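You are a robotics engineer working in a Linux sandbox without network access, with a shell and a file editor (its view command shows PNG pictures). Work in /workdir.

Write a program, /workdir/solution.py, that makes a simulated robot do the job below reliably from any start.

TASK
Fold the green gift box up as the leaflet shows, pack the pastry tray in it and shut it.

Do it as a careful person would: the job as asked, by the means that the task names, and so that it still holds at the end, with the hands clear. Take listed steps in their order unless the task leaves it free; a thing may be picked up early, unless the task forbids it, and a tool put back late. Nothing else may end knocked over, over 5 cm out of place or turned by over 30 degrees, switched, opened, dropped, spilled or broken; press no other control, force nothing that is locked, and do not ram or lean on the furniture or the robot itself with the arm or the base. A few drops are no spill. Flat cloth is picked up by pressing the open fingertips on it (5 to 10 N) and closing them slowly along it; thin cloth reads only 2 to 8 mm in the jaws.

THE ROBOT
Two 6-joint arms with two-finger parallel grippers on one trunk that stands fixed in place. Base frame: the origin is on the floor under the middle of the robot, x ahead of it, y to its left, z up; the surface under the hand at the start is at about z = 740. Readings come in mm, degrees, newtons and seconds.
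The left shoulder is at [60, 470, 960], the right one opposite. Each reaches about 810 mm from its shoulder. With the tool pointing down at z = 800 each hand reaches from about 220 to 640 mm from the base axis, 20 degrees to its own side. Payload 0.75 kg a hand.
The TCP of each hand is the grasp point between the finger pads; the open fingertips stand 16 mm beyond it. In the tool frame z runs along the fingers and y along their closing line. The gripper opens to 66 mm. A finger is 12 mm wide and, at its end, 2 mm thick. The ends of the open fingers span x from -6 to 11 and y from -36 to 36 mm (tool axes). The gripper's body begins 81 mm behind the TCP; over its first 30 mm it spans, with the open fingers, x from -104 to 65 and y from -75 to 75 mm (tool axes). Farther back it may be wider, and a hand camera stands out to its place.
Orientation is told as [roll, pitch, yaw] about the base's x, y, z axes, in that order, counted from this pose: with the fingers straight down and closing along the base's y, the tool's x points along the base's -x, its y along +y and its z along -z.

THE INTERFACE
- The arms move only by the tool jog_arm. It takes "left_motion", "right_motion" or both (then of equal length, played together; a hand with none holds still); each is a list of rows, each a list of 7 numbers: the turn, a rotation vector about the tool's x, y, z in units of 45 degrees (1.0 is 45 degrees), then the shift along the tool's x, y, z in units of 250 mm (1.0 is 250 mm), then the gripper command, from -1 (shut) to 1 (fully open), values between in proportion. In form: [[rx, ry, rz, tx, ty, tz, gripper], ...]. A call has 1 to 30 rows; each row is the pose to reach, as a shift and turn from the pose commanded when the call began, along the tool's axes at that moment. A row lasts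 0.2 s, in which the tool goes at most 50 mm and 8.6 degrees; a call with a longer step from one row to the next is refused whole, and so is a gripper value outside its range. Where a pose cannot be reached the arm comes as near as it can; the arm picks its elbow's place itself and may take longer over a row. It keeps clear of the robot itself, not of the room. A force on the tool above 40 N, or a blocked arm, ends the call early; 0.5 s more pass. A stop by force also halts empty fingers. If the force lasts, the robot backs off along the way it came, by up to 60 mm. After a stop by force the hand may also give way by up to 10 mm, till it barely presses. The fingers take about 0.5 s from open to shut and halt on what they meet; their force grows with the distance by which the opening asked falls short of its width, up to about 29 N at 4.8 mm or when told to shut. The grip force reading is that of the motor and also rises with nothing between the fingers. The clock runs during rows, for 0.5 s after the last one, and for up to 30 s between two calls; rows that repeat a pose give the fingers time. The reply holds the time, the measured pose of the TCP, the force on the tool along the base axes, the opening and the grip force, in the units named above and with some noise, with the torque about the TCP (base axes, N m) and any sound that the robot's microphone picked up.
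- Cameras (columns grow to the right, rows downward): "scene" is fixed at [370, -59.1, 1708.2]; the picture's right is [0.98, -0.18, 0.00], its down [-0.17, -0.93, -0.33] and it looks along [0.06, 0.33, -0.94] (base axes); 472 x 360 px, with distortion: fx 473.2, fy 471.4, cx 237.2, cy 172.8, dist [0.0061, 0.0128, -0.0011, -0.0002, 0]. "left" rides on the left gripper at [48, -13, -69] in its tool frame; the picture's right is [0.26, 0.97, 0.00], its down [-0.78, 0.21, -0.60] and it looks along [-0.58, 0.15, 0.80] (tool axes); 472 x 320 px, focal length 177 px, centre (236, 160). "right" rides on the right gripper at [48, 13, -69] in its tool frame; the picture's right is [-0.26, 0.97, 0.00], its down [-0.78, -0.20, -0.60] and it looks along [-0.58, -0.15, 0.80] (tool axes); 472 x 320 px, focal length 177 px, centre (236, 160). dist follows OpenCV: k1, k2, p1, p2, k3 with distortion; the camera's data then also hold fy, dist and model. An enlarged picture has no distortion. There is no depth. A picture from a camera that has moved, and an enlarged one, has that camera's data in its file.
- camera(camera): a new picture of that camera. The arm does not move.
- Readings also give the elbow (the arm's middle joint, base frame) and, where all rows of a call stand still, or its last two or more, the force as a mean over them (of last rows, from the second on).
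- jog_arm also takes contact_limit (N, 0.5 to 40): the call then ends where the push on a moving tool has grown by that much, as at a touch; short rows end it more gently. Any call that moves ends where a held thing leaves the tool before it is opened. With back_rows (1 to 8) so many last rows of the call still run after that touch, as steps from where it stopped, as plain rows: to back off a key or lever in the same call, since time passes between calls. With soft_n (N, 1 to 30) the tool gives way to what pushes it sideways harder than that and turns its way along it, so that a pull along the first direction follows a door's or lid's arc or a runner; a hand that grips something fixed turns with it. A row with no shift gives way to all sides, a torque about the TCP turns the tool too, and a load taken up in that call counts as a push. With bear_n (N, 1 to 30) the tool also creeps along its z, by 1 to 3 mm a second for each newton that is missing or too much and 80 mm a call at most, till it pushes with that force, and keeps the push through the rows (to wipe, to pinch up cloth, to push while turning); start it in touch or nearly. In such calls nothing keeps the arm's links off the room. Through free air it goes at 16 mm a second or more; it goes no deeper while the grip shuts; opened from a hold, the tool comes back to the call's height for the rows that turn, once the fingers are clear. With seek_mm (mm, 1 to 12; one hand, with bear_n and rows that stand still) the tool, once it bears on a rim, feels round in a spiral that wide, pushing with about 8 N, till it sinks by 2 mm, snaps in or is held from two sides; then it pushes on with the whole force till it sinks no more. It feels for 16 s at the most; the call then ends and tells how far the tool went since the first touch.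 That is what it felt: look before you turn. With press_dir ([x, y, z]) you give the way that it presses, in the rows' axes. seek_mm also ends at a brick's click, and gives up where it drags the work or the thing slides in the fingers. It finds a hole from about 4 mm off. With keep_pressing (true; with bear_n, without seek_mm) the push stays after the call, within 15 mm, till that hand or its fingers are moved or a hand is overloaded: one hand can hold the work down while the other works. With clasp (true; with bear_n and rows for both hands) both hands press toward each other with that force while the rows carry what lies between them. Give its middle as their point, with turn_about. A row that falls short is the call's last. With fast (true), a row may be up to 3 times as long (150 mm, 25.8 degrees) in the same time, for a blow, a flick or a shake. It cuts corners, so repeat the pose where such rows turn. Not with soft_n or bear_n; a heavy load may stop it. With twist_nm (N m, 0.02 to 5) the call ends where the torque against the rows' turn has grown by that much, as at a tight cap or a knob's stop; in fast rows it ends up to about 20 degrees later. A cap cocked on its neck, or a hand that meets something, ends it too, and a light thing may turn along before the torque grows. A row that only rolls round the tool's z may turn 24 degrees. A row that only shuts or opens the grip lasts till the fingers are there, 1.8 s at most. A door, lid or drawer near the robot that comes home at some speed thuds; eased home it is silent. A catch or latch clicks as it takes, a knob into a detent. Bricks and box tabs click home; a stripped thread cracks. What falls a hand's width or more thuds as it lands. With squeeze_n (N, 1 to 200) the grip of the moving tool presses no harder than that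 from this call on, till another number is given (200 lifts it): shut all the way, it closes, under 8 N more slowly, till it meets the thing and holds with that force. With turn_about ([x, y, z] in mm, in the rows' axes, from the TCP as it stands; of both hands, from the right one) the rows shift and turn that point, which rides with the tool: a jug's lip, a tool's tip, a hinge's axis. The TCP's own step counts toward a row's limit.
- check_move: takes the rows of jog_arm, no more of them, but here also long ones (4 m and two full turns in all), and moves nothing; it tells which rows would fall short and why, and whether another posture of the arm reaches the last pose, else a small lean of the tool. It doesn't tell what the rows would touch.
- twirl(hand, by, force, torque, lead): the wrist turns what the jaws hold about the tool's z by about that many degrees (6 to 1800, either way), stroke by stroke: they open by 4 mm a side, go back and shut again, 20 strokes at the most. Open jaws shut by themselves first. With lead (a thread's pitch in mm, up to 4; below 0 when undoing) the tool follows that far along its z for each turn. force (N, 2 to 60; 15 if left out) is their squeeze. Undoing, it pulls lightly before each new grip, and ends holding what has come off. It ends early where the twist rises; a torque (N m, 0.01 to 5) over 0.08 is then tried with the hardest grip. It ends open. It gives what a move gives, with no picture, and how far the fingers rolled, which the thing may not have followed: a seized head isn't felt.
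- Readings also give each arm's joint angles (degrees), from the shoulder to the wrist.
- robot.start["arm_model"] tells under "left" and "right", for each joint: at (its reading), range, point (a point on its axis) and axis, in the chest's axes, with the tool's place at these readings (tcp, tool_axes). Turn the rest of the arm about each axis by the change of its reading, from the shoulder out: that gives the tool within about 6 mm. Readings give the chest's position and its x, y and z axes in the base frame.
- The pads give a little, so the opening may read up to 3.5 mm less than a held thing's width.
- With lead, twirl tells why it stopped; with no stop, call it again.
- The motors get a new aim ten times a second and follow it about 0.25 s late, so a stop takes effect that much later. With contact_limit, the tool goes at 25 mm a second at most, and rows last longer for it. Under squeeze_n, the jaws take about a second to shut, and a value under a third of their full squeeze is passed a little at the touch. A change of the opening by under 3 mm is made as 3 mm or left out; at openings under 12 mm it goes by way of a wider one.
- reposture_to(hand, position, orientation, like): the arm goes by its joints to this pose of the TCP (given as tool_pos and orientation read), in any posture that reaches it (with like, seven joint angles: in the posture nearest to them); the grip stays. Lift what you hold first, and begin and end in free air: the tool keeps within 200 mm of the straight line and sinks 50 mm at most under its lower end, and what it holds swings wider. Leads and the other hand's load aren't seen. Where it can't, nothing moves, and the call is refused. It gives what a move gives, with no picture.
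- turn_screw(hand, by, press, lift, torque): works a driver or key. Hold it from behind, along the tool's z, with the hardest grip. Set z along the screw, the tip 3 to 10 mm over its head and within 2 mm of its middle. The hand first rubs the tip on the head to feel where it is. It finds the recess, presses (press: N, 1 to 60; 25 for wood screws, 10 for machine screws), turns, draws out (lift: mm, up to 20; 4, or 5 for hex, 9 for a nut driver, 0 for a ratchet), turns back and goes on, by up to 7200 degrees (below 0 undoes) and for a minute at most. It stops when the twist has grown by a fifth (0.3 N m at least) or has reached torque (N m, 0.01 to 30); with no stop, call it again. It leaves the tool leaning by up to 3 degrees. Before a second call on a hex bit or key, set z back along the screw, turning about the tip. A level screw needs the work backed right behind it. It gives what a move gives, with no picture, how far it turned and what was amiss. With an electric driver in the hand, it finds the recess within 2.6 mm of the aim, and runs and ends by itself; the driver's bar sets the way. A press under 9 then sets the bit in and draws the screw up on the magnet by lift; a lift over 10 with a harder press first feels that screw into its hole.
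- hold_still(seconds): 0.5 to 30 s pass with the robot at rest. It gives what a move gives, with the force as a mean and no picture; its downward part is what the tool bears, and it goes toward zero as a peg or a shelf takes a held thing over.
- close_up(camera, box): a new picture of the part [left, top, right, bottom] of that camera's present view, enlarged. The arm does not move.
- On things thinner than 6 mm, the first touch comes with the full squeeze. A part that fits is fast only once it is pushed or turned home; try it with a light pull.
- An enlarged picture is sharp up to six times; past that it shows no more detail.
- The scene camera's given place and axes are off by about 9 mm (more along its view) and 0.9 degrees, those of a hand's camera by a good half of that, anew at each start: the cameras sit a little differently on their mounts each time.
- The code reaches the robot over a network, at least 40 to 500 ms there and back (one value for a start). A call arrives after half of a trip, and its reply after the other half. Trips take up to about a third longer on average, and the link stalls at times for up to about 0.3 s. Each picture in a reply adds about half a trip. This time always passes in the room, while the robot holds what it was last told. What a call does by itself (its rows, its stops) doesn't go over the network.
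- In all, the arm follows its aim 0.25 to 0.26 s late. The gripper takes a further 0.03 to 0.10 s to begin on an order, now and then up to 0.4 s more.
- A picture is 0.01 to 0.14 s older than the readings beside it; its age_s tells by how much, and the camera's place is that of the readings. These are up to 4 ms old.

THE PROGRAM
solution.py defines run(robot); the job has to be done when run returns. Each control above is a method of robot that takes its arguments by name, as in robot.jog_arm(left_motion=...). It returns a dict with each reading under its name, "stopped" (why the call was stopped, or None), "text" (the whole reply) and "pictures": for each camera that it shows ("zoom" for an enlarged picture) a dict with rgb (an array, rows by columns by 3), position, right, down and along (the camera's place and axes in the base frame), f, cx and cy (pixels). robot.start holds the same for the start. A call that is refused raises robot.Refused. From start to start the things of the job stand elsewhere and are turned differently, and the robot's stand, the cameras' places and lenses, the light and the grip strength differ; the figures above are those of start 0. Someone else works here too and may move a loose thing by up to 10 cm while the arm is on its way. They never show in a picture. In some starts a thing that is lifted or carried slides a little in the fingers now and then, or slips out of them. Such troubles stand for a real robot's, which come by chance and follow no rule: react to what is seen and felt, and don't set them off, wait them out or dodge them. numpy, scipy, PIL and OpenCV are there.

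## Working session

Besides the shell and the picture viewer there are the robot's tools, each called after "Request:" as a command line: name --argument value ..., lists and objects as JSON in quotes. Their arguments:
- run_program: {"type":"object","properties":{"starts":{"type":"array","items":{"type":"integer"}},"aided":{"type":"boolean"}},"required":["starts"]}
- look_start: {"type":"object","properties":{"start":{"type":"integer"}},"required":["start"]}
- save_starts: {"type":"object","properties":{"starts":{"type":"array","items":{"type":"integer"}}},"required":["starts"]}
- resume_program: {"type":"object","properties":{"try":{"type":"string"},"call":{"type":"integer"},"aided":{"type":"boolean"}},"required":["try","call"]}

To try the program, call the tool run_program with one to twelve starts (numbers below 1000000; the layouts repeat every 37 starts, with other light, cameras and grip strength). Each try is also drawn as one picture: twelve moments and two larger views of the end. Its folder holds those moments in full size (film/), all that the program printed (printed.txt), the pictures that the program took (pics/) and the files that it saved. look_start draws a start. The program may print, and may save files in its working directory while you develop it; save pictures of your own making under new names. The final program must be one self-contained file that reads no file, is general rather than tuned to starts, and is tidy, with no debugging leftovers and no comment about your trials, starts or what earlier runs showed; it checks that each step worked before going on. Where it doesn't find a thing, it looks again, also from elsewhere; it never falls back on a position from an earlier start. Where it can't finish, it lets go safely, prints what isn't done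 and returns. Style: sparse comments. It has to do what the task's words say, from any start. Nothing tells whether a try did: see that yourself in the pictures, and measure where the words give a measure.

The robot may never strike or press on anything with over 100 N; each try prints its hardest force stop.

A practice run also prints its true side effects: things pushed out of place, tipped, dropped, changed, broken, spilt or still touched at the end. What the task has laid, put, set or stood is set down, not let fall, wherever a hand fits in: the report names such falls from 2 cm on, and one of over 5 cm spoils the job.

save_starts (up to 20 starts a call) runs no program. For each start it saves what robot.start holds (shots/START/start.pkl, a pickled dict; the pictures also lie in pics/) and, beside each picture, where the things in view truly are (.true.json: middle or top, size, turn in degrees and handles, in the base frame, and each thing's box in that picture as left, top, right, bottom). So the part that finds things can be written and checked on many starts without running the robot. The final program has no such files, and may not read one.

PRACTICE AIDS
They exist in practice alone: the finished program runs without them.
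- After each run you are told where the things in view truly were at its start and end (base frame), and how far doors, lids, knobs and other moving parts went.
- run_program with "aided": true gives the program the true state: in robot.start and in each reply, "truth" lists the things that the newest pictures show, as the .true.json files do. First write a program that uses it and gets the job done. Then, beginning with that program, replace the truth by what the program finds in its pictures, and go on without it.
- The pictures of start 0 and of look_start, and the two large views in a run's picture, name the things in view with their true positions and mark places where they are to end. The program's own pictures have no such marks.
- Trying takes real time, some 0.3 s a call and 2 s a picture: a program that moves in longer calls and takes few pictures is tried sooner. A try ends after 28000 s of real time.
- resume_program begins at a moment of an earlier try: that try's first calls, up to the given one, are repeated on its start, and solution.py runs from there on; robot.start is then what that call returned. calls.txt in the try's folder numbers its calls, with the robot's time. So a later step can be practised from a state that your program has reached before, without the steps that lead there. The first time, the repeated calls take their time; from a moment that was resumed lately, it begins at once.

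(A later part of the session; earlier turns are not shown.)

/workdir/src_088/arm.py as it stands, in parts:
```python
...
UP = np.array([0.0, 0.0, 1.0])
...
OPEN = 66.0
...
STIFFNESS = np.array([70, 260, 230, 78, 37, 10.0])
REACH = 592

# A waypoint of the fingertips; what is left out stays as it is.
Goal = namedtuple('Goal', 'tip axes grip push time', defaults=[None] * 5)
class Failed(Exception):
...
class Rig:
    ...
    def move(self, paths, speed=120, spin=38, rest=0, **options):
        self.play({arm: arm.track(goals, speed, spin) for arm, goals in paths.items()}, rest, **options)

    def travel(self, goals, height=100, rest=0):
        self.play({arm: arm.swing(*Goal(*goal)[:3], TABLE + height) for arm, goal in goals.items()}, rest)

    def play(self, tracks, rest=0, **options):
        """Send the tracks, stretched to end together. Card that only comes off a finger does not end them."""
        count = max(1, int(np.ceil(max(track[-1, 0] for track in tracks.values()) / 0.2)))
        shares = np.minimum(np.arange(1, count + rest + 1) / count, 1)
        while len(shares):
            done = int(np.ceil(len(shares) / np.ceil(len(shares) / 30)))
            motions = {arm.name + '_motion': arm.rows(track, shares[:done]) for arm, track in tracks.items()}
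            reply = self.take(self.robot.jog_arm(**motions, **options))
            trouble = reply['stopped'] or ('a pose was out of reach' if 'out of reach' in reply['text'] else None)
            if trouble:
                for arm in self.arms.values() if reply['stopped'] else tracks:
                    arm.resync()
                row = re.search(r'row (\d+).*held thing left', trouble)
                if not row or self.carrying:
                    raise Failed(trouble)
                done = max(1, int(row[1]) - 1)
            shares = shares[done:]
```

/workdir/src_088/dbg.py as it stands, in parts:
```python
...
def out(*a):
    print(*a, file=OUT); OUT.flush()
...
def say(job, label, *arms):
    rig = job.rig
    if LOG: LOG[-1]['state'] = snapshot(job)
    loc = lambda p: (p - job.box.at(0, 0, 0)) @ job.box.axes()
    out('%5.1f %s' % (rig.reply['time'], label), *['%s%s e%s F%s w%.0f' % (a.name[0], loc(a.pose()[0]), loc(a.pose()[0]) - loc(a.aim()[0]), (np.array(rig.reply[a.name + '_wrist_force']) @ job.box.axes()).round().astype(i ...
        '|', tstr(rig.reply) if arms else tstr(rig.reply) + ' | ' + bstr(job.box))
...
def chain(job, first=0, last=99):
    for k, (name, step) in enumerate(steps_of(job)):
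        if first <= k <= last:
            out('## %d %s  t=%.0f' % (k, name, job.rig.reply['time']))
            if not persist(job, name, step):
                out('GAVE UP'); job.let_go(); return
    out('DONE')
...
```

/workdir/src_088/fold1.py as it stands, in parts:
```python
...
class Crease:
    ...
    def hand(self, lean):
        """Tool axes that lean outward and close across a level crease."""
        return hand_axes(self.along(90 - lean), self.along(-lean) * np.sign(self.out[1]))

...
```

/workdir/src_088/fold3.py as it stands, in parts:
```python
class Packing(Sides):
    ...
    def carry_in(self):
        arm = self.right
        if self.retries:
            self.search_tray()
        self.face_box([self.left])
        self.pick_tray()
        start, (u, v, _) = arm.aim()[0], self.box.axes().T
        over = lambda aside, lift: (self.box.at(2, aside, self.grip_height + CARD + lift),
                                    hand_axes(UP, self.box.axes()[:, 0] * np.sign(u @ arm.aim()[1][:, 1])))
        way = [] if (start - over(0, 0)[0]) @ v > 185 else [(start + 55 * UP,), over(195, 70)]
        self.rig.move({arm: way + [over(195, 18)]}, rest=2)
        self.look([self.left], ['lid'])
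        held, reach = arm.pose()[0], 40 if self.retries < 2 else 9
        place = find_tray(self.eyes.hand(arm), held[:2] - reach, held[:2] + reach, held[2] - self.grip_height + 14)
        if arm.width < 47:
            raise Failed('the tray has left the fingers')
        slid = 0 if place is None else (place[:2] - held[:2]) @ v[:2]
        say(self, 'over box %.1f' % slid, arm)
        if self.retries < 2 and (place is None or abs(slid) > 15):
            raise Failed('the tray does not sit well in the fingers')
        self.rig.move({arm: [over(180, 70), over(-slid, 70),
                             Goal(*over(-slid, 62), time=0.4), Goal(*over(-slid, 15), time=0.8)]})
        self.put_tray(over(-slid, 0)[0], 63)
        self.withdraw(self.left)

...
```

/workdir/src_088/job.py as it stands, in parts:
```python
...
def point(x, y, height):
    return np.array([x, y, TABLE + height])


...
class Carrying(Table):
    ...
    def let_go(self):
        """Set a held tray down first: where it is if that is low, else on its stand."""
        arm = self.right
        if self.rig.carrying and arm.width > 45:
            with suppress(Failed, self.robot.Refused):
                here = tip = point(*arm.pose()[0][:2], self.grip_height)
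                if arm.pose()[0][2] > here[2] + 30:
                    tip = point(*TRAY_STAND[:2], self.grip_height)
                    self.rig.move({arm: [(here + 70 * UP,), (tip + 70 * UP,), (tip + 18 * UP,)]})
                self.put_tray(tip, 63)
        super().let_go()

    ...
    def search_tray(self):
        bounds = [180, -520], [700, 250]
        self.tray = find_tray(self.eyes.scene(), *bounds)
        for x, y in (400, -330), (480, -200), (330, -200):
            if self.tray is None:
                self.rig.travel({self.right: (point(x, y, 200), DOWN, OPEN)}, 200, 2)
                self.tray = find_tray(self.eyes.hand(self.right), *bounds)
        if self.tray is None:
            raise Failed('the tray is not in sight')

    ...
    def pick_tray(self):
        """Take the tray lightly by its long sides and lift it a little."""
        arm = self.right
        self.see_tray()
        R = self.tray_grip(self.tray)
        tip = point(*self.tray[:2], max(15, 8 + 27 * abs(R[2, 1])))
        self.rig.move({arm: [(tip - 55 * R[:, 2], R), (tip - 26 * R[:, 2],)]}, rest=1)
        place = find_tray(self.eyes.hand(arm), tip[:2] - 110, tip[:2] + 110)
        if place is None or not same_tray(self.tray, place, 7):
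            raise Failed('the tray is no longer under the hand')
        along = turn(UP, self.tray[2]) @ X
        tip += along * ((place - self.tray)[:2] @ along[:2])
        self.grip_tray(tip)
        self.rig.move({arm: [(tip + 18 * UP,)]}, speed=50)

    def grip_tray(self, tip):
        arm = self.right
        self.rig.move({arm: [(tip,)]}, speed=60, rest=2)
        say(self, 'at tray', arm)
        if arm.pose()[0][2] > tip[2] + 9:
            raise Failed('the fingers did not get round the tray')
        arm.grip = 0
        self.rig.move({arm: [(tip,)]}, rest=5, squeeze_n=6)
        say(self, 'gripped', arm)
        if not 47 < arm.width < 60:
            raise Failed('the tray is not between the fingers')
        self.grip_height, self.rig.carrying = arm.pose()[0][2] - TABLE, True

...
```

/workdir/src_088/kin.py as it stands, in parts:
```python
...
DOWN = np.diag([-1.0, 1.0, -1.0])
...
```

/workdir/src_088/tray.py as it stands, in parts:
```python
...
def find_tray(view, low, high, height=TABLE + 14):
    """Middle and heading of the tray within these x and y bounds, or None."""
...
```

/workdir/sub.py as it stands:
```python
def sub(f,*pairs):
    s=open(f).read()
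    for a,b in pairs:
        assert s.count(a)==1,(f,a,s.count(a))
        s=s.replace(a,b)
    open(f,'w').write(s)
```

```bash
cd /workdir && cat runs/091*/log.txt | sed 's/box 362,-15,741 y-31 t0//' | grep -v -E "^   tray|at tray" | cut -c1-200
```

```text
## 0 find the box  t=0
  3.9 located |  tray 243,-284,754 y-112 t0  | est 353.5,-18.7 y-31.0 
  7.8 survey |  tray 243,-284,754 y-112 t0  | est 358.8,-17.3 y-30.8 
     n 4 4 misfit 1.0889455349287591
 11.9 survey |  tray 243,-284,754 y-112 t0  | est 360.6,-16.5 y-31.4 
     n 7 8 misfit 1.5147137854058845
DONE
== deep 1 speed 10 lean 15 h 10.8
 25.4 gripped r[  35.4 -294.5    9.8] e[-0.2 -2.9 -0.9] F[ 0 -2  4] w60 |  tray 244,-285,754 y-112 t0 
 28.2 lifted r[  34.8 -294.7   28.9] e[-0.8 -3.   0.1] F[ 1  1 -6] w57 |  tray 243,-284,770 y-110 t6 
 30.0 carried r[  35.4 -293.5   29.3] e[-0.2 -1.9  0.5] F[ 4  6 -5] w57 |  tray 245,-283,770 y-110 t6 
 32.1 set down r[  34.1 -293.8   10.5] e[-1.5 -2.2  1.8] F[-1 -3  9] w59 |  tray 244,-283,754 y-110 t1 
== deep 1 speed 10 lean 15 h 10.6
 42.9 gripped r[  34.5 -289.8    9.3] e[-0.9 -0.4 -1.3] F[ 0 -3  5] w59 |  tray 245,-283,754 y-110 t0 
 45.7 lifted r[  33.7 -292.3   28.2] e[-1.7 -2.9 -0.4] F[ 0  1 -7] w57 |  tray 243,-285,770 y-110 t5 
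 47.5 carried r[  34.7 -291.3   29. ] e[-0.7 -1.9  0.3] F[ 2  6 -6] w57 |  tray 244,-284,771 y-110 t5 
 49.5 set down r[  33.6 -292.9    9.7] e[-1.8 -3.4  1.1] F[ 0 -3 10] w59 |  tray 242,-285,754 y-110 t1 
== deep 0 speed 10 lean 16 h 15.2
 59.9 gripped r[  35.3 -294.7   13.5] e[-0.8 -2.2 -1.8] F[1 3 4] w59 |  tray 243,-286,754 y-110 t0 
 62.7 lifted r[  35.1 -295.6   31.7] e[-1.1 -3.1 -1.5] F[ 0 -1 -7] w57 |  tray 242,-286,769 y-110 t5 
 64.4 carried r[  36.3 -295.2   32.5] e[ 0.2 -2.7 -0.7] F[ 3  5 -5] w57 |  tray 244,-286,770 y-110 t4 
 66.5 set down r[  34.5 -295.1   14.3] e[-1.6 -2.6  1. ] F[ 0  0 10] w58 |  tray 242,-286,754 y-110 t0 
== deep 1 speed 50 lean 16 h 11.0
 77.1 gripped r[  34.  -295.3   10.7] e[-1.2 -2.3 -0.3] F[1 0 6] w59 |  tray 242,-286,754 y-110 t0 
   !! stopped in row 4 (right hand): the held thing left the tool; the commanded pose is now the []
FAIL stopped in row 4 (right hand): the held thing left the tool;
== deep 1 speed 10 lean 19 h 12.8
102.5 gripped r[  21.8 -296.5   18.5] e[-2.5 -0.3  5.8] F[ 1 -2 23] w57 |  tray 227,-282,754 y-108 t0 
105.3 lifted r[  23.  -298.9   30.9] e[-1.3 -2.7  0.2] F[ 1  1 -4] w27 |  tray 215,-280,754 y-107 t0 
107.0 carried r[  15.9 -302.1   30.1] e[ 0.1 -0.7 -0.7] F[ 3  4 -5] w0 |  tray 213,-279,754 y-107 t0 
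   !! stopped in row 4 (right hand): the force on the tool passed its limit at 49 N (the reading []
FAIL stopped in row 4 (right hand): the force on the tool passed 
== deep 1 speed 10 lean 22 h 14.3
131.0 gripped r[   7.3 -301.2   17.7] e[-4.7 -2.1  3.5] F[ 2  2 18] w55 |  tray 213,-278,754 y-107 t0 
133.8 lifted r[  10.4 -301.8   32.7] e[-1.6 -2.7  0.4] F[ 2  4 -5] w24 |  tray 201,-276,754 y-106 t0 
135.6 carried r[   4.  -303.5   32.7] e[-1.1 -0.2  0.4] F[ 2  6 -6] w0 |  tray 199,-276,754 y-105 t0 
   !! stopped in row 4 (right hand): the force on the tool passed its limit at 50 N (the reading []
FAIL stopped in row 4 (right hand): the force on the tool passed 
== deep 1 speed 10 lean 23 h 15.1
   !!  ["right hand out of reach, : row 1 (row 1: the arm would meet the robot's body; short by 5.0 mm and 0.0 degrees)"]
FAIL a pose was out of reach
== deep 1 speed 20 lean 23 h 15.1
   !!  ["right hand out of reach, : row 1 (row 1: the arm would meet the robot's body; short by 8.0 mm and 0.0 degrees)"]
FAIL a pose was out of reach
== deep 0 speed 10 lean 23 h 18.6
   !!  ["right hand out of reach, : row 1 (row 1: the arm would meet the robot's body; short by 5.0 mm and 0.0 degrees)"]
FAIL a pose was out of reach
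== deep 1 speed 50 lean 23 h 15.0
   !!  ["right hand out of reach, : row 1 (row 1: the arm would meet the robot's body; short by 4.0 mm and 0.0 degrees)"]
FAIL a pose was out of reach
```

```bash
cd /workdir && python3 - <<'E'
from sub import sub
sub('src/arm.py',
 ("REACH = 592\n", "REACH = 592\nHELD = 47\n"),
 ("""                done = max(1, int(row[1]) - 1)
""", """                done = max(1, int(row[1]) - 1)
            if self.carrying and self.right.width < HELD:
                raise Failed('the tray has left the fingers')
"""))
sub('src/job.py',
 ("self.rig.carrying and arm.width > 45:", "self.rig.carrying and arm.width >= HELD:"),
 ("for x, y in (400, -330), (480, -200), (330, -200):", "for x, y in (400, -330), (480, -200), (330, -200), (235, -260):"),
 ("""        \"\"\"Take the tray lightly by its long sides and lift it a little.\"\"\"""",
  """        \"\"\"Take the tray lightly by its long sides and lift it so slowly that the jaws follow if it settles.\"\"\""""),
 ("self.rig.move({arm: [(tip + 18 * UP,)]}, speed=50)", "self.rig.move({arm: [(tip + 18 * UP,)]}, speed=10, rest=2)"),
 ("if not 47 < arm.width < 60:", "if not HELD < arm.width < 62:"))
sub('src/fold3.py', ("if arm.width < 47:", "if arm.width < HELD:"))
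E
cat > src/e2.py <<'E'
def script(job):
    job.retries = 0
    chain(job, 0, 0)
    job.rig.travel({job.right: (point(235, -260, 200), DOWN, OPEN)}, 200, 2)
    out('near view', find_tray(job.eyes.hand(job.right), [180, -520], [700, 250]))
    chain(job, 1, 1)
    say(job, 'end')
E
./mk.sh e2; cat src/fold1.py src/fold2.py
```

```text
WALL, LID, TUCK = 55.0, 99.7, 48.7
LID_NEAR = [*BETWEEN_HANDS, 180]


class Crease:
    """A crease: a point on it, the way in which its panel lies when flat and the way in which it folds."""

    def __init__(self, origin, out, up):
        self.origin, self.out, self.up = origin, out, up

    def along(self, angle):
        return np.cos(np.radians(angle)) * self.out + np.sin(np.radians(angle)) * self.up

    def at(self, radius, angle, under=0.0):
        return self.origin + radius * self.along(angle) - under * self.along(angle + 90)

    def angle_of(self, place, under=0.0):
        out, up = np.array([self.out, self.up]) @ (place - self.origin)
        return (np.degrees(np.arctan2(up, out) + under / np.hypot(out, up)) + 90) % 360 - 90

    def hand(self, lean):
        """Tool axes that lean outward and close across a level crease."""
        return hand_axes(self.along(90 - lean), self.along(-lean) * np.sign(self.out[1]))

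    def finger(self, place, lean, width=OPEN):
        """The goal that brings the inner edge of the outer fingertip to the place."""
        return place - width / 2 * self.along(-lean), self.hand(lean), width


class Walls(Carrying):
    """Raising the front and back walls. Card springs back, so each is folded far past its place."""

    def crease(self, name, across=0):
        """The crease of that panel, this far along it from the box's middle line."""
        parent, at, axis, _ = PANELS[name]
        R, t = self.box.frames()[parent]
        return Crease(t + R @ (at + across * np.abs(axis)), R @ np.cross(UP, axis), R[:, 2])

    def demand(self, name, least):
        if self.box.state[name] < least:
            raise Failed(f'the {name} panel stands at only {self.box.state[name]:.0f} degrees')

    def hold(self, holder, spot, R, worker, goal, height):
        """Press the holder's fingertips on a spot of the box while the worker takes its place."""
        self.approach({holder: (self.box.at(*spot) + 15 * UP, R, 0), worker: goal}, height)
        self.rig.move({holder: [(self.box.at(*spot) + overhang(R) * UP,), Goal(push=-14 * UP)]}, speed=40)
        say(self, 'holding', holder)
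        if abs(holder.pose()[0][2] - holder.aim()[0][2]) > 7:
            raise Failed('the holding hand is not on the box')

    def unhold(self, holder, aside=0, back=70):
        tip, R = holder.aim()
        tip = tip - back * R[:, 2]
        self.rig.move({holder: [Goal(push=FREE), (tip,), (tip + aside * holder.side * Y,)]})

    def pry(self, worker, crease, length, angle, press=8, heft=3):
        """Slide a finger along the table against the flat panel's edge, lift the edge by friction and let go."""
        edge = lambda a, gap=0: crease.finger(crease.at(length + gap, a, 0.9), 10)
        force = lambda a, lift: -(press + min(self.retries, 2)) * crease.along(a) + lift * crease.along(a + 90)
        self.rig.move({worker: [edge(8, 8)]})
        self.rig.move({worker: [edge(0, 6), Goal(push=-10 * UP), (*edge(0), force(0, -3), 0.8)]}, speed=30)
        say(self, 'bearing', worker)
        length -= 1 + 1.3 * np.clip((worker.aim()[0] - worker.pose()[0]) @ crease.out, -3, 6)
        onset = [(*edge(0), force(0, -3), 0.3), (*edge(0), force(0, 0), 0.3), (*edge(3), force(3, heft / 3), 0.6)]
        rise = [(*edge(a), force(a, heft)) for a in np.linspace(10, angle, 4)]
        self.rig.move({worker: onset + rise}, speed=80, rest=1)
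        say(self, 'pried', worker)
        self.rig.move({worker: [(*edge(angle - 10, 18), FREE)]})

    def overbend(self, arm, goal, angle_of, target):
        """Fold on till the hand's place tells the target angle, and wait there for the crease to set."""
        aim = target
        for _ in range(4):
            self.rig.move({arm: [goal(aim)]}, speed=30, rest=3)
            short = target - angle_of()
            if short < 1.5:
                break
            aim = min(aim + short, aim + 6, target + 12)
        self.rig.take(self.robot.hold_still(seconds=4))
        say(self, 'held %.0f %.0f' % (aim, angle_of()), arm)

    def raise_front(self):
        worker, holder = self.right, self.left
        ears = [side + ' front ear' for side in SIDES]
        self.loosen(['front'], *([ear] for ear in ears))
        if self.box.state['front'] > 83:
            return
        self.bring_box([self.middle, 0, 90])
        crease = self.crease('front', -28)
        self.hold(holder, (16, -28, CARD), crease.hand(-33), worker, crease.finger(crease.at(75, 0) + 25 * UP, 10), 90)
        crease = self.crease('front', -28)
        if self.box.state['front'] < 7:
            self.pry(worker, crease, WALL, 46)
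            self.box.state['front'] = 12
        self.rig.move({worker: [(crease.at(75, 25), crease.hand(40), 0)]}, rest=1)
        self.look([worker, holder], ['front'])
        self.demand('front', 6)
        crease = self.crease('front', -28)
        goal = lambda a: Goal(crease.at(np.interp(a, [20, 70], [52, 44]), a, 3.3),
                              push=np.interp(a, [0, 20, 130, 150], [1, 3, 5, 10]) * crease.along(a + 90))
        self.rig.move({worker: [(crease.at(64, 0) + UP, crease.hand(40)), (crease.at(52, 0),)]}, speed=40)
        self.rig.move({worker: [goal(a) for a in np.linspace(8, 135, 9)]}, speed=60)
        self.box.state.update(dict.fromkeys(ears, -26), front=88)
        self.overbend(worker, goal, lambda: crease.angle_of(worker.pose()[0], 3.3), 153)
        self.rig.move({worker: [goal(130), goal(110), Goal(goal(85).tip, push=FREE), (crease.at(110, 45),)]},
                      speed=80, rest=1)
        self.look([worker, holder], ['front'] + ears, 10, [[ear] for ear in ears])
        self.demand('front', 82)
        self.unhold(holder)

    def raise_back(self):
        worker, holder = self.left, self.right
        self.loosen(['back', 'lid'], ['lid', 'tuck'], *([side + ' back ear'] for side in SIDES))
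        if self.box.state['back'] > 82 and self.box.state['lid'] < -25:
            return
        self.bring_box([self.middle, 0, 90])
        state = self.box.state
        if state['back'] < 8 and state['lid'] < 8:
            self.lift_tuck()
            self.curl_lid()
        else:
            back, lid = self.crease('back'), state['back'] + state['lid']
            tip = back.at(WALL, state['back']) + 170 * back.along(lid)
            self.hold(holder, (-3, 0, CARD), back.hand(-22), worker, (tip, back.hand(min(90 - lid, 55)), OPEN), 200)
        self.look([worker, holder], ['back', 'lid', 'tuck'])
        self.demand('back', 8)
        self.fold_back()

    def lift_tuck(self):
        worker, holder = self.left, self.right
        crease = self.crease('tuck')
        if self.box.state['tuck'] < 7:
            ready = crease.finger(crease.at(60, 0) + 25 * UP, 10)
            self.hold(holder, (146, 0, CARD), hand_axes(leaning(-112, 40), Y), worker, ready, 75)
            self.pry(worker, self.crease('tuck'), TUCK, 38, press=9)
            self.box.state['tuck'] = 12
            self.rig.move({worker: [crease.finger(crease.at(70, 25), 50, 40)]}, rest=1)
            self.unhold(holder)
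        self.hold(holder, (-3, 0, CARD), crease.hand(-22), worker, crease.finger(crease.at(70, 25), 50, 40), 70)
        self.look([worker], ['tuck'])
        self.demand('tuck', 6)

    def curl_lid(self):
        """Pinch the tuck and swing it up, so that the lid stays clear of the table."""
        worker = self.left
        back, tuck = self.crease('back'), self.crease('tuck')

        def on_tuck(wall, lid, flap, depth):
            return back.at(WALL, wall) + LID * back.along(lid) + (TUCK - depth) * back.along(flap)

        self.rig.move({worker: [tuck.finger(tuck.at(TUCK + 9, 0) + UP, 50, 40),
                                tuck.finger(tuck.at(TUCK - 6, 0) + UP / 2, 50, 40)]}, speed=40)
        places = [on_tuck(0, 0, 14, 8), on_tuck(4, 10, 26, 14), on_tuck(9, 24, 40, 22)]
        self.rig.move({worker: [back.finger(place - 2 * UP, 50, 40) for place in places] + [Goal(places[-1], grip=0)]},
                      speed=60, rest=2)
        say(self, 'tuck pinched', worker)
        goal = lambda wall, lid, flap: (on_tuck(wall, lid, flap, 22), back.hand(90 - flap))
        self.rig.move({worker: [goal(22, 42, 48), goal(40, 66, 62), goal(60, 90, 75)]}, speed=100, rest=6)
        self.rig.move({worker: [goal(42, 66, 60), goal(22, 38, 42), Goal(grip=OPEN)]}, speed=100, rest=2)
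        self.box.state.update({'back': 22, 'lid': 14, 'tuck': 6})

    def fold_back(self):
        """Pinch the lid and push it along, which folds the back wall over and bends the lid back."""
        worker, holder = self.left, self.right
        back = self.crease('back')
        on_lid = lambda wall, lid, depth: back.at(WALL, wall) + depth * back.along(lid)
        wall0, lid0 = min(self.box.state['back'], 89), self.box.state['back'] + self.box.state['lid']
        self.rig.move({worker: [(on_lid(wall0, lid0, 84), back.hand(90 - lid0)), Goal(time=0.4), Goal(grip=0)]},
                      speed=80, rest=2)
        say(self, 'pinched', worker)

        def goal(wall):
            lid = np.interp(wall, [wall0, 90, 155], [lid0, 55, 71])
            push = np.interp(wall, [23, 70, 130, 150], [1, 5, 5, 10])
            return on_lid(wall, lid, 84), back.hand(90 - lid), 0, -push * back.along(lid)

        self.rig.move({worker: [goal(a) for a in np.linspace(wall0, 128, 8)[1:]]}, speed=50)
        ears = [side + ' back ear' for side in SIDES]
        self.box.state.update(dict.fromkeys(ears, -34), back=88, lid=-38)
        self.unhold(holder, 70)
        self.rig.move({worker: [goal(140)]}, speed=40)
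        self.overbend(worker, goal, lambda: back.angle_of(worker.pose()[0] + 84 * worker.pose()[1][:, 2]), 160)
        self.rig.move({worker: [goal(130), goal(110), (on_lid(96, 78, 84), back.hand(12), 0, FREE)]}, speed=60, rest=3)
        self.rig.move({worker: [(on_lid(90, 60, 84), back.hand(30)), Goal(grip=40), (on_lid(90, 60, 175),)]},
                      speed=90, rest=1)
        self.look([worker, holder], ['front', 'back', 'lid', 'tuck'] + ears, 10, [[ear] for ear in ears])
        self.demand('back', 79)
        self.withdraw(worker, holder, height=200)
class Sides(Walls):
    """Folding in the ears and rolling the side walls over them, with the lid toward the robot."""

    def crew(self, side):
        """The hand that works on this side of the box, and the one that holds the box."""
        return (self.right, self.left) if side == 'left' else (self.left, self.right)

    def outward(self, side):
        return SIDES[side] * self.box.axes()[:, 1]

    def ear_goal(self, side, wall, angle):
        crease = self.crease(f'{side} {wall} ear', 68.5 if wall == 'back' else -68.5)
        out, forth = (0.45, 0.22) if wall == 'front' else (0.58, 0.45)
        out, forth = np.interp(angle, [20, 110], [1, out]), np.interp(angle, [70, 130], [0, forth])
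        R, push = hand_axes(UP + out * self.outward(side) + forth * crease.up, Y), crease.along(angle + 90)
        tip = crease.at(38, angle, CARD / 2 + overhang(R, push))
        return point(*tip[:2], np.interp(angle, [60, 150], [18, 10])), R, 0, 1.3 * push * (angle > -10)

    def fold_ears(self, side):
        worker, holder = self.crew(side)
        self.bring_box(LID_NEAR)
        walls = [wall for wall in ('front', 'back') if self.box.state[f'{side} {wall} ear'] < 65]
        for wall in walls:
            name = f'{side} {wall} ear'
            start = lambda: self.ear_goal(side, wall, min(self.box.state[name], 0) - 20)[:2]
            behind = lambda: start()[0] - 28 * self.crease(name).up
            outside = behind() + 45 * self.outward(side) + 15 * UP, start()[1], 0
            if wall == walls[0]:
                spot = -12, -40 * SIDES[side], CARD
                self.hold(holder, spot, self.crease(side + ' outer').hand(-20), worker, outside, 85)
            self.rig.move({worker: [outside, (behind(),), start()]}, speed=90)
            self.rig.move({worker: [self.ear_goal(side, wall, a) for a in (0, 20, 40, 60, 80, 100, 120, 135, 148)]},
                          speed=60, rest=15)
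            say(self, 'swept', worker)
            tip, R = self.ear_goal(side, wall, 60)[:2]
            self.rig.move({worker: [self.ear_goal(side, wall, a) for a in (130, 110, 90)]
                           + [(tip, R, 0, FREE), (tip + 45 * self.outward(side) + 20 * UP,)]}, speed=80)
            self.box.state[name] = 85
        ears = [side + ' front ear', side + ' back ear']
        self.look([worker, holder], ['front', 'back', 'lid'] + ears, scans=[[ear] for ear in ears])
        for ear in ears:
            self.demand(ear, 65)
        if walls:
            self.unhold(holder)

    def square_walls(self, side):
        """Bear on both ears and draw them together, which sets the front and back walls upright."""
        worker = self.crew(side)[0]
        u = self.box.axes()[:, 0]
        R = hand_axes(UP + self.outward(side), u * SIDES[side])
        tip, outside = self.box.at(0, 70 * SIDES[side], 51), self.box.at(0, 130 * SIDES[side], 75)
        self.rig.move({worker: [(outside, R, OPEN), (tip + 20 * UP,)]})
        self.rig.move({worker: [(tip,), Goal(push=-6 * UP), Goal(grip=38, time=1.2)]}, speed=50, rest=5)
        say(self, 'squared', worker)
        self.rig.move({worker: [Goal(tip + 20 * UP, push=FREE), (outside,)]})

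    def lock_side(self, side):
        worker, holder = self.crew(side)
        self.loosen([side + ' outer', side + ' top'])
        self.bring_box(LID_NEAR)
        clicks = self.rig.clicks
        if not (self.box.standing(side) and side in self.clicked):
            self.clicked = [other for other in self.clicked if other != side]
            self.lift_side(side)
            if self.box.state[side + ' outer'] < 25:
                self.scoop_side(side)
            self.roll_over(side)
            self.seat_tab(side)
        self.press_rim(side)
        if self.rig.clicks > clicks:
            self.clicked.append(side)
        self.withdraw(worker, holder)
        self.look([], ['front', 'back', 'lid'], scans=[[side + ' outer', side + ' top']])
        self.demand(side + ' outer', 90)
        if side not in self.clicked and self.retries < 2:
            raise Failed(f'the {side} wall did not click home')

    def check_sides(self):
        self.inspect()
        for side in SIDES:
            if not self.box.standing(side):
                self.lock_side(side)
                raise Failed(f'the {side} wall had sprung open')

    def lift_side(self, side):
        """Hold the box and raise the side panels' edge enough for a finger to get under it."""
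        worker, holder = self.crew(side)
        outer = self.crease(side + ' outer', -18)
        ready = outer.finger(outer.at(125, 0) + 40 * UP, 10)
        self.hold(holder, (-12, -28 * SIDES[side], CARD), outer.hand(-20), worker, ready, 85)
        if self.box.state[side + ' outer'] < 10:
            if not self.box.fixed('front'):
                self.square_walls(side)
                self.rig.move({worker: [ready]})
            if self.box.state[side + ' top'] < 4:
                top = self.crease(side + ' top', -18)
                top.origin += 3.4 * top.out
                self.pry(worker, top, 56.1, 55, heft=1)
                self.box.state[side + ' top'] = 8
        outer = self.crease(side + ' outer')
        self.rig.move({worker: [(outer.at(135, 0) + 25 * UP, outer.hand(50), 0)]}, rest=1)
        self.look([worker], ['front', 'back', side + ' top'], 5)
        self.demand(side + ' top', 3.5)

    def side_goal(self, side, wall, top, inner, radius, width=None):
        """The inner fingertip at this radius on the inner wall; with no width given the other is on the outer wall."""
        outer, fold, lean = self.crease(side + ' outer'), top + inner, np.interp(wall, [10, 50], [50, 55])
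        touch = outer.at(55.1, wall) + 6.8 * outer.along(wall + top) + radius * outer.along(wall + fold)
        touch -= CARD / 2 * outer.along(wall + fold + 90)
        if width is None:
            gap = outer.at(55.1 - radius, wall, CARD / 2) - touch
            lean, width = -np.degrees(np.arctan2(gap @ UP, gap @ outer.out)), np.linalg.norm(gap)
        tip = touch + (width / 2 + 2 * (fold < 60)) * outer.along(-lean)
        return tip, outer.hand(lean), width, -np.interp(fold, [90, 130], [0, 4]) * UP

    def scoop_side(self, side):
        """Swing the side panels up from below and let them sink back to where the crease holds them."""
        worker, outer = self.crew(side)[0], self.crease(side + ' outer')
        self.rig.move({worker: [(outer.at(124, 0) + UP,), (outer.at(107, 0) + UP / 2,)]}, speed=40)
        stages = [(0, 2, 16, 45), (5, 8, 28, 43), (20, 14, 38, 43), (50, 14, 36, 42), (82, 13, 33, 41)]
        self.rig.move({worker: [self.side_goal(side, *stage, 0) for stage in stages]}, speed=70, rest=2)
        say(self, 'scooped', worker)
        self.rig.move({worker: [self.side_goal(side, *stage, 0) for stage in [(50, 10, 28, 42), (22, 4, 18, 42)]]})
        say(self, 'sunk', worker)

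    def roll_over(self, side):
        """Fold the side panels between the fingers and pinch the tabs over the base.

        The inner finger starts near the top and only slides toward the edge, so that the top strip folds first.
        """
        worker, holder = self.crew(side)
        outer, goal = self.crease(side + ' outer'), partial(self.side_goal, side)
        stages = [(22, 4, 18, 18, 10), (42, 5, 20, 18, 30), (65, 10, 24, 18, 40), (90, 16, 28, 18, 40),
                  (90, 34, 30, 19, 42), (90, 52, 34, 21), (90, 70, 40, 24), (90, 84, 46, 32), (90, 94, 50, 50)]
        self.rig.move({worker: [goal(*stage) for stage in stages]}, speed=60)
        say(self, 'rolled', worker)
        self.unhold(holder, 30, 105)
        self.rig.move({worker: [goal(90, 85, 72, 49), (outer.at(9, 90, -3.4), outer.hand(-4), 0, -5 * UP)]},
                      speed=30, rest=4)
        say(self, 'pinched', worker)
        if worker.width > 13:
            self.rig.move({worker: [Goal(push=-18 * UP)]}, rest=5)
            say(self, 'pinched down', worker)

    def seat_tab(self, side):
        """Stroke the pinched wall down with a light grip, so that its tabs stay at their slots."""
        worker = self.crew(side)[0]
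        outer = self.crease(side + ' outer')
        self.rig.move({worker: [Goal(worker.pose()[0], outer.hand(-7), push=-6 * UP)]}, rest=2, squeeze_n=7)
        self.rig.move({worker: [Goal(push=-22 * UP)]}, rest=2)
        say(self, 'borne', worker)
        tip = worker.pose()[0]
        self.rig.move({worker: [Goal(tip, push=-6 * UP), Goal(grip=20, push=FREE), Goal(time=0.4),
                                (point(*tip[:2], 14),), Goal(grip=OPEN)]}, speed=40, rest=2, squeeze_n=200)
        tip = point(*(tip + 12 * outer.out)[:2], 24)
        self.rig.move({worker: [(tip, outer.hand(0)), (tip + 58 * UP,)]}, speed=80, rest=1)
        self.box.state.update({f'{side} {name}': 90 for name in ('outer', 'top', 'front ear', 'back ear')},
                              front=89, back=89)

    def press_rim(self, side):
        """Press the rolled wall's top down, which sinks the tabs into their slots."""
        worker, holder = self.crew(side)
        rim, R = lambda: self.box.at(0, 84.5 * SIDES[side], 57), self.crease(side + ' outer').hand(0)
        self.rig.travel({worker: (rim() + 12 * self.outward(side) + 25 * UP, R, OPEN)}, 80, 1)
        self.look([worker, holder], ['front', 'back', 'lid'], scans=[[side + ' outer', side + ' top']])
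        self.demand(side + ' outer', 90)
        self.rig.move({worker: [Goal(rim() + 12 * UP, grip=0)]}, rest=1)
        self.rig.move({worker: [(rim(),)] + 2 * [Goal(push=-19 * UP), Goal(push=-4 * UP)]}, speed=40)
        say(self, 'pressed', worker)
        self.rig.move({worker: [Goal(push=FREE), (rim() + 30 * UP,)]})
```

Request:
run_program --starts '[12002,51,61]' --aided true

```text
start 12002: the program ran to its end; ended at 44 s after 31 calls; force stops 0; side effects: none; picture: runs/092_start12002/film.png
truly, at the start (base frame, mm): green gift box middle [362.0, -15.0, 741.0], turned -121.0 degrees; pastry tray middle [243.0, -284.0, 754.0], turned -112.0 degrees; green gift box inside top [365.0, -17.0, 743.0], turned -121.0 degrees; green gift box left front ear middle [350.0, 117.0, 741.0], turned to -0.0 degrees (shut 90.0, open 0.0); green gift box front wall middle [294.0, 26.0, 741.0], turned to 0.0 degrees (shut 90.0, open 0.0); green gift box left outer wall middle [421.0, 85.0, 741.0], turned to -0.0 degrees (shut 90.0, open 0.0); green gift box left wall top middle [437.0, 111.0, 741.0], turned to -0.0 degrees (shut 90.0, open 0.0); green gift box left inner wall middle [452.0, 137.0, 741.0], turned to -0.0 degrees (shut 90.0, open 0.0); green gift box left back ear middle [483.0, 37.0, 741.0], turned to 0.0 degrees (shut 90.0, open 0.0); green gift box back wall middle [429.0, -55.0, 741.0], turned to -0.0 degrees (shut 90.0, open 0.0); green gift box right front ear middle [240.0, -67.0, 741.0], turned to -0.0 degrees (shut 90.0, open 0.0); green gift box right outer wall middle [302.0, -114.0, 741.0], turned to -0.0 degrees (shut 90.0, open 0.0); green gift box right back ear middle [373.0, -147.0, 741.0], turned to 0.0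 degrees (shut 90.0, open 0.0); green gift box right wall top middle [286.0, -141.0, 741.0], turned to -0.0 degrees (shut 90.0, open 0.0); green gift box left lid wing middle [546.0, -12.0, 741.0], turned to 0.0 degrees (shut 90.0, open 0.0); green gift box lid middle [496.0, -95.0, 741.0], turned to -0.0 degrees (shut 90.0, open 0.0)
truly, at the end (base frame, mm): green gift box middle [362.0, -15.0, 741.0], turned -121.0 degrees; pastry tray middle [490.0, -327.0, 754.0], turned -90.0 degrees; green gift box inside top [365.0, -17.0, 743.0], turned -121.0 degrees; green gift box right inner wall middle [271.0, -167.0, 741.0], turned to -0.0 degrees (shut 90.0, open 0.0); green gift box right lid wing middle [446.0, -179.0, 741.0], turned to 0.0 degrees (shut 90.0, open 0.0); green gift box right back ear middle [373.0, -147.0, 741.0], turned to 0.0 degrees (shut 90.0, open 0.0); green gift box right wall top middle [286.0, -141.0, 741.0], turned to -0.0 degrees (shut 90.0, open 0.0); green gift box right outer wall middle [302.0, -114.0, 741.0], turned to -0.0 degrees (shut 90.0, open 0.0); green gift box left front ear middle [350.0, 117.0, 741.0], turned to -0.0 degrees (shut 90.0, open 0.0); green gift box left inner wall middle [452.0, 137.0, 741.0], turned to -0.0 degrees (shut 90.0, open 0.0); green gift box left wall top middle [437.0, 111.0, 741.0], turned to -0.0 degrees (shut 90.0, open 0.0); green gift box left outer wall middle [421.0, 85.0, 741.0], turned to -0.0 degrees (shut 90.0, open 0.0); green gift box tuck flap middle [559.0, -133.0, 741.0], turned to -0.0 degrees (shut 90.0, open 0.0); green gift box lid middle [496.0, -95.0, 741.0], turned to -0.0 degrees (shut 90.0, open 0.0); nougat tin middle [730.0, -450.0, 770.0], turned -115.0 degrees;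 green gift box right front ear middle [240.0, -67.0, 741.0], turned to -0.0 degrees (shut 90.0, open 0.0)
truly, parts that move: green gift box left front ear turns from 90 (shut) to 0 (open) degrees: -0 at the start, -0 to -0 on the way, -0 at the end; green gift box front wall turns from 90 (shut) to 0 (open) degrees: 0 at the start, 0 to 0 on the way, 0 at the end; green gift box left outer wall turns from 90 (shut) to 0 (open) degrees: -0 at the start, -0 to -0 on the way, -0 at the end; green gift box left wall top turns from 90 (shut) to 0 (open) degrees: -0 at the start, -0 to -0 on the way, -0 at the end; green gift box left inner wall turns from 90 (shut) to 0 (open) degrees: -0 at the start, -0 to -0 on the way, -0 at the end; green gift box left back ear turns from 90 (shut) to 0 (open) degrees: 0 at the start, 0 to 0 on the way, 0 at the end; green gift box back wall turns from 90 (shut) to 0 (open) degrees: -0 at the start, -0 to -0 on the way, -0 at the end; green gift box right front ear turns from 90 (shut) to 0 (open) degrees: -0 at the start, -0 to -0 on the way, -0 at the end

start 51: the program ran to its end; ended at 46 s after 31 calls; force stops 0; side effects: none; picture: runs/092_start51/film.png
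truly, at the start (base frame, mm): green gift box middle [362.0, -15.0, 741.0], turned -121.0 degrees; pastry tray middle [243.0, -284.0, 754.0], turned -112.0 degrees; green gift box inside top [365.0, -17.0, 743.0], turned -121.0 degrees; green gift box left front ear middle [350.0, 117.0, 741.0], turned to -0.0 degrees (shut 90.0, open 0.0); green gift box front wall middle [294.0, 26.0, 741.0], turned to 0.0 degrees (shut 90.0, open 0.0); green gift box left outer wall middle [421.0, 85.0, 741.0], turned to -0.0 degrees (shut 90.0, open 0.0); green gift box left wall top middle [437.0, 111.0, 741.0], turned to -0.0 degrees (shut 90.0, open 0.0); green gift box right lid wing middle [446.0, -179.0, 741.0], turned to 0.0 degrees (shut 90.0, open 0.0); green gift box left inner wall middle [452.0, 137.0, 741.0], turned to -0.0 degrees (shut 90.0, open 0.0); green gift box left back ear middle [483.0, 37.0, 741.0], turned to 0.0 degrees (shut 90.0, open 0.0); green gift box right back ear middle [373.0, -147.0, 741.0], turned to 0.0 degrees (shut 90.0, open 0.0); green gift box back wall middle [429.0, -55.0, 741.0], turned to -0.0 degrees (shut 90.0, open 0.0); green gift box right front ear middle [240.0, -67.0, 741.0], turned to -0.0 degrees (shut 90.0, open 0.0); green gift box right inner wall middle [271.0, -167.0, 741.0], turned to -0.0 degrees (shut 90.0, open 0.0); green gift box right outer wall middle [302.0, -114.0, 741.0], turned to -0.0 degrees (shut 90.0, open 0.0); green gift box right wall top middle [286.0, -141.0, 741.0], turned to -0.0 degrees (shut 90.0, open 0.0)
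truly, at the end (base frame, mm): green gift box middle [362.0, -15.0, 741.0], turned -121.0 degrees; pastry tray middle [489.0, -327.0, 754.0], turned -90.0 degrees; green gift box inside top [365.0, -17.0, 743.0], turned -121.0 degrees; green gift box right inner wall middle [271.0, -167.0, 741.0], turned to -0.0 degrees (shut 90.0, open 0.0); green gift box right lid wing middle [446.0, -179.0, 741.0], turned to 0.0 degrees (shut 90.0, open 0.0); green gift box right back ear middle [373.0, -147.0, 741.0], turned to 0.0 degrees (shut 90.0, open 0.0); green gift box right wall top middle [286.0, -141.0, 741.0], turned to -0.0 degrees (shut 90.0, open 0.0); green gift box right outer wall middle [302.0, -114.0, 741.0], turned to -0.0 degrees (shut 90.0, open 0.0); green gift box left front ear middle [350.0, 117.0, 741.0], turned to -0.0 degrees (shut 90.0, open 0.0); green gift box left inner wall middle [452.0, 137.0, 741.0], turned to -0.0 degrees (shut 90.0, open 0.0); green gift box left wall top middle [437.0, 111.0, 741.0], turned to -0.0 degrees (shut 90.0, open 0.0); green gift box left outer wall middle [421.0, 85.0, 741.0], turned to -0.0 degrees (shut 90.0, open 0.0); green gift box lid middle [496.0, -95.0, 741.0], turned to -0.0 degrees (shut 90.0, open 0.0); green gift box tuck flap middle [559.0, -133.0, 741.0], turned to -0.0 degrees (shut 90.0, open 0.0); green gift box right front ear middle [240.0, -67.0, 741.0], turned to -0.0 degrees (shut 90.0, open 0.0); nougat tin middle [730.0, -450.0, 770.0], turned -115.0 degrees
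truly, parts that move: green gift box left front ear turns from 90 (shut) to 0 (open) degrees: -0 at the start, -0 to -0 on the way, -0 at the end; green gift box front wall turns from 90 (shut) to 0 (open) degrees: 0 at the start, 0 to 0 on the way, 0 at the end; green gift box left outer wall turns from 90 (shut) to 0 (open) degrees: -0 at the start, -0 to -0 on the way, -0 at the end; green gift box left wall top turns from 90 (shut) to 0 (open) degrees: -0 at the start, -0 to -0 on the way, -0 at the end; green gift box right lid wing turns from 90 (shut) to 0 (open) degrees: 0 at the start, 0 to 0 on the way, 0 at the end; green gift box left inner wall turns from 90 (shut) to 0 (open) degrees: -0 at the start, -0 to -0 on the way, -0 at the end; green gift box left back ear turns from 90 (shut) to 0 (open) degrees: 0 at the start, 0 to 0 on the way, 0 at the end; green gift box right back ear turns from 90 (shut) to 0 (open) degrees: 0 at the start, 0 to 0 on the way, 0 at the end

start 61: the program ran to its end; ended at 50 s after 31 calls; force stops 0; side effects: none; picture: runs/092_start61/film.png
truly, at the start (base frame, mm): green gift box middle [292.0, 196.0, 741.0], turned -69.0 degrees; pastry tray middle [241.0, -246.0, 754.0], turned 7.0 degrees; green gift box inside top [296.0, 197.0, 743.0], turned -69.0 degrees; green gift box left lid wing middle [404.0, 342.0, 741.0], turned to 0.0 degrees (shut 90.0, open 0.0); green gift box lid middle [438.0, 252.0, 741.0], turned to -0.0 degrees (shut 90.0, open 0.0); green gift box left back ear middle [326.0, 324.0, 741.0], turned to 0.0 degrees (shut 90.0, open 0.0); green gift box back wall middle [366.0, 224.0, 741.0], turned to -0.0 degrees (shut 90.0, open 0.0); green gift box tuck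 flap middle [507.0, 278.0, 741.0], turned to -0.0 degrees (shut 90.0, open 0.0); green gift box left outer wall middle [251.0, 304.0, 741.0], turned to -0.0 degrees (shut 90.0, open 0.0); green gift box left wall top middle [240.0, 333.0, 741.0], turned to -0.0 degrees (shut 90.0, open 0.0); green gift box right lid wing middle [474.0, 161.0, 741.0], turned to 0.0 degrees (shut 90.0, open 0.0); green gift box left inner wall middle [229.0, 361.0, 741.0], turned to -0.0 degrees (shut 90.0, open 0.0); green gift box right back ear middle [403.0, 123.0, 741.0], turned to 0.0 degrees (shut 90.0, open 0.0); leaflet middle [682.0, 206.0, 873.0], turned -85.0 degrees; nougat tin middle [730.0, -350.0, 770.0], turned -115.0 degrees; green gift box left front ear middle [181.0, 268.0, 741.0], turned to -0.0 degrees (shut 90.0, open 0.0)
truly, at the end (base frame, mm): green gift box middle [292.0, 196.0, 741.0], turned -69.0 degrees; pastry tray middle [486.0, -306.0, 754.0], turned -91.0 degrees; green gift box inside top [296.0, 197.0, 743.0], turned -69.0 degrees; green gift box left back ear middle [326.0, 324.0, 741.0], turned to 0.0 degrees (shut 90.0, open 0.0); green gift box left lid wing middle [404.0, 342.0, 741.0], turned to 0.0 degrees (shut 90.0, open 0.0); green gift box left inner wall middle [229.0, 361.0, 741.0], turned to -0.0 degrees (shut 90.0, open 0.0); green gift box left wall top middle [240.0, 333.0, 741.0], turned to -0.0 degrees (shut 90.0, open 0.0); green gift box left outer wall middle [251.0, 304.0, 741.0], turned to -0.0 degrees (shut 90.0, open 0.0); green gift box lid middle [438.0, 252.0, 741.0], turned to -0.0 degrees (shut 90.0, open 0.0); green gift box back wall middle [366.0, 224.0, 741.0], turned to -0.0 degrees (shut 90.0, open 0.0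); green gift box tuck flap middle [507.0, 278.0, 741.0], turned to -0.0 degrees (shut 90.0, open 0.0); green gift box left front ear middle [181.0, 268.0, 741.0], turned to -0.0 degrees (shut 90.0, open 0.0); green gift box front wall middle [219.0, 167.0, 741.0], turned to 0.0 degrees (shut 90.0, open 0.0); green gift box right lid wing middle [474.0, 161.0, 741.0], turned to 0.0 degrees (shut 90.0, open 0.0); green gift box right back ear middle [403.0, 123.0, 741.0], turned to 0.0 degrees (shut 90.0, open 0.0); green gift box right outer wall middle [334.0, 87.0, 741.0], turned to -0.0 degrees (shut 90.0, open 0.0)
truly, parts that move: green gift box left lid wing turns from 90 (shut) to 0 (open) degrees: 0 at the start, 0 to 0 on the way, 0 at the end; green gift box lid turns from 90 (shut) to 0 (open) degrees: -0 at the start, -0 to -0 on the way, -0 at the end; green gift box left back ear turns from 90 (shut) to 0 (open) degrees: 0 at the start, 0 to 0 on the way, 0 at the end; green gift box back wall turns from 90 (shut) to 0 (open) degrees: -0 at the start, -0 to -0 on the way, -0 at the end; green gift box tuck flap turns from 90 (shut) to 0 (open) degrees: -0 at the start, -0 to -0 on the way, -0 at the end; green gift box left outer wall turns from 90 (shut) to 0 (open) degrees: -0 at the start, -0 to -0 on the way, -0 at the end; green gift box left wall top turns from 90 (shut) to 0 (open) degrees: -0 at the start, -0 to -0 on the way, -0 at the end; green gift box right lid wing turns from 90 (shut) to 0 (open) degrees: 0 at the start, 0 to 0 on the way, 0 at the end
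```

```bash
cd /workdir && for r in runs/092*; do echo $r; cat $r/log.txt | grep -v -E "survey|misfit|located" | cut -c1-170; done
```

```text
runs/092_start12002
## 0 find the box  t=0
DONE
   tray [ 238. -286.  248.] 0.6887172
near view [ 238. -286.  248.]
## 1 clear the tray away  t=17
   tray [ 243. -286.  252.] 0.52136916
   tray [ 240. -284.  250.] 0.67135215
   tray [ 240. -284.  250.] 0.6412461
 27.6 at tray r[  37.  -292.4   14.8] e[ 0.5 -1.2 -0.2] F[0 1 4] w66 | box 362,-15,741 y-31 t0 tray 243,-284,754 y-112 t0 
 30.0 gripped r[  35.9 -293.7   13.7] e[-0.6 -2.6 -1.3] F[1 0 4] w59 | box 362,-15,741 y-31 t0 tray 245,-284,754 y-111 t0 
 37.1 set down r[ 269.9 -203.8   17.6] e[4.6 1.4 5.9] F[-1 -1  6] w57 | box 362,-15,741 y-31 t0 tray 491,-326,755 y-90 t3 
DONE
 43.9 end | box 362,-15,741 y-31 t0 tray 490,-327,754 y-90 t0  | est 360.8,-16.6 y-31.4 
runs/092_start51
## 0 find the box  t=0
DONE
   tray [ 240. -284.  248.] 0.67626894
near view [ 240. -284.  248.]
## 1 clear the tray away  t=18
   tray [ 240. -283.  249.] 0.6814555
   tray [ 240. -284.  249.] 0.6856434
   tray [ 240. -284.  250.] 0.63875663
 29.3 at tray r[  36.3 -294.6   13.8] e[-0.1 -1.7 -1.2] F[1 1 5] w66 | box 362,-15,741 y-31 t0 tray 243,-284,754 y-112 t0 
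 31.7 gripped r[  35.4 -296.    13.3] e[-1.  -3.1 -1.7] F[1 2 4] w59 | box 362,-15,741 y-31 t0 tray 243,-284,754 y-111 t0 
 39.0 set down r[ 270.2 -207.8   13.7] e[4.5 0.4 2.4] F[1 0 4] w59 | box 362,-15,741 y-31 t0 tray 489,-327,754 y-90 t0 
DONE
 46.2 end | box 362,-15,741 y-31 t0 tray 489,-327,754 y-90 t0  | est 360.1,-14.5 y-31.1 
runs/092_start61
## 0 find the box  t=0
DONE
   tray [ 260. -242.    8.] 0.6621773
near view [ 260. -242.    8.]
## 1 clear the tray away  t=20
   tray [ 260. -241.    9.] 0.5947405
   tray [ 237. -245.    7.] 0.6386269
   tray [ 260. -243.    7.] 0.6760163
 31.4 at tray r[-185.4 -399.7   14.9] e[ 0.   0.1 -0.1] F[-7 -2  2] w66 | box 292,196,741 y21 t0 tray 241,-246,754 y7 t0 
 34.1 gripped r[-184.5 -399.7   14.8] e[ 0.9  0.  -0.2] F[-5 -1  1] w55 | box 292,196,741 y21 t0 tray 241,-245,754 y7 t0 
 42.2 set down r[  -8.1 -562.2   16.3] e[ 3.9 -0.9  3.5] F[-2 -1  6] w55 | box 292,196,741 y21 t0 tray 487,-306,755 y-91 t2 
DONE
 50.2 end | box 292,196,741 y21 t0 tray 486,-306,754 y-91 t0  | est 288.2,197.6 y21.2 
```

```bash
cd /workdir && python3 mkfinal.py && cp solution.py solution_093.py && cp -r src src_093 && diff solution_088.py solution.py; awk 'length>120' solution.py | wc -l
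```

```text
undefined set()
unused attrs set()
1708 lines; longest 120 ; over 130: 0
381a382
> HELD = 47
579a581,582
>             if self.carrying and self.right.width < HELD:
>                 raise Failed('the tray has left the fingers')
1024c1027
<         if self.rig.carrying and arm.width > 45:
---
>         if self.rig.carrying and arm.width >= HELD:
1052c1055
<         for x, y in (400, -330), (480, -200), (330, -200):
---
>         for x, y in (400, -330), (480, -200), (330, -200), (235, -260):
1076c1079
<         """Take the tray lightly by its long sides and lift it a little."""
---
>         """Take the tray lightly by its long sides and lift it so slowly that the jaws follow if it settles."""
1088c1091
<         self.rig.move({arm: [(tip + 18 * UP,)]}, speed=50)
---
>         self.rig.move({arm: [(tip + 18 * UP,)]}, speed=10, rest=2)
1097c1100
<         if not 47 < arm.width < 60:
---
>         if not HELD < arm.width < 62:
1511c1514
<         if arm.width < 47:
---
>         if arm.width < HELD:
0
```

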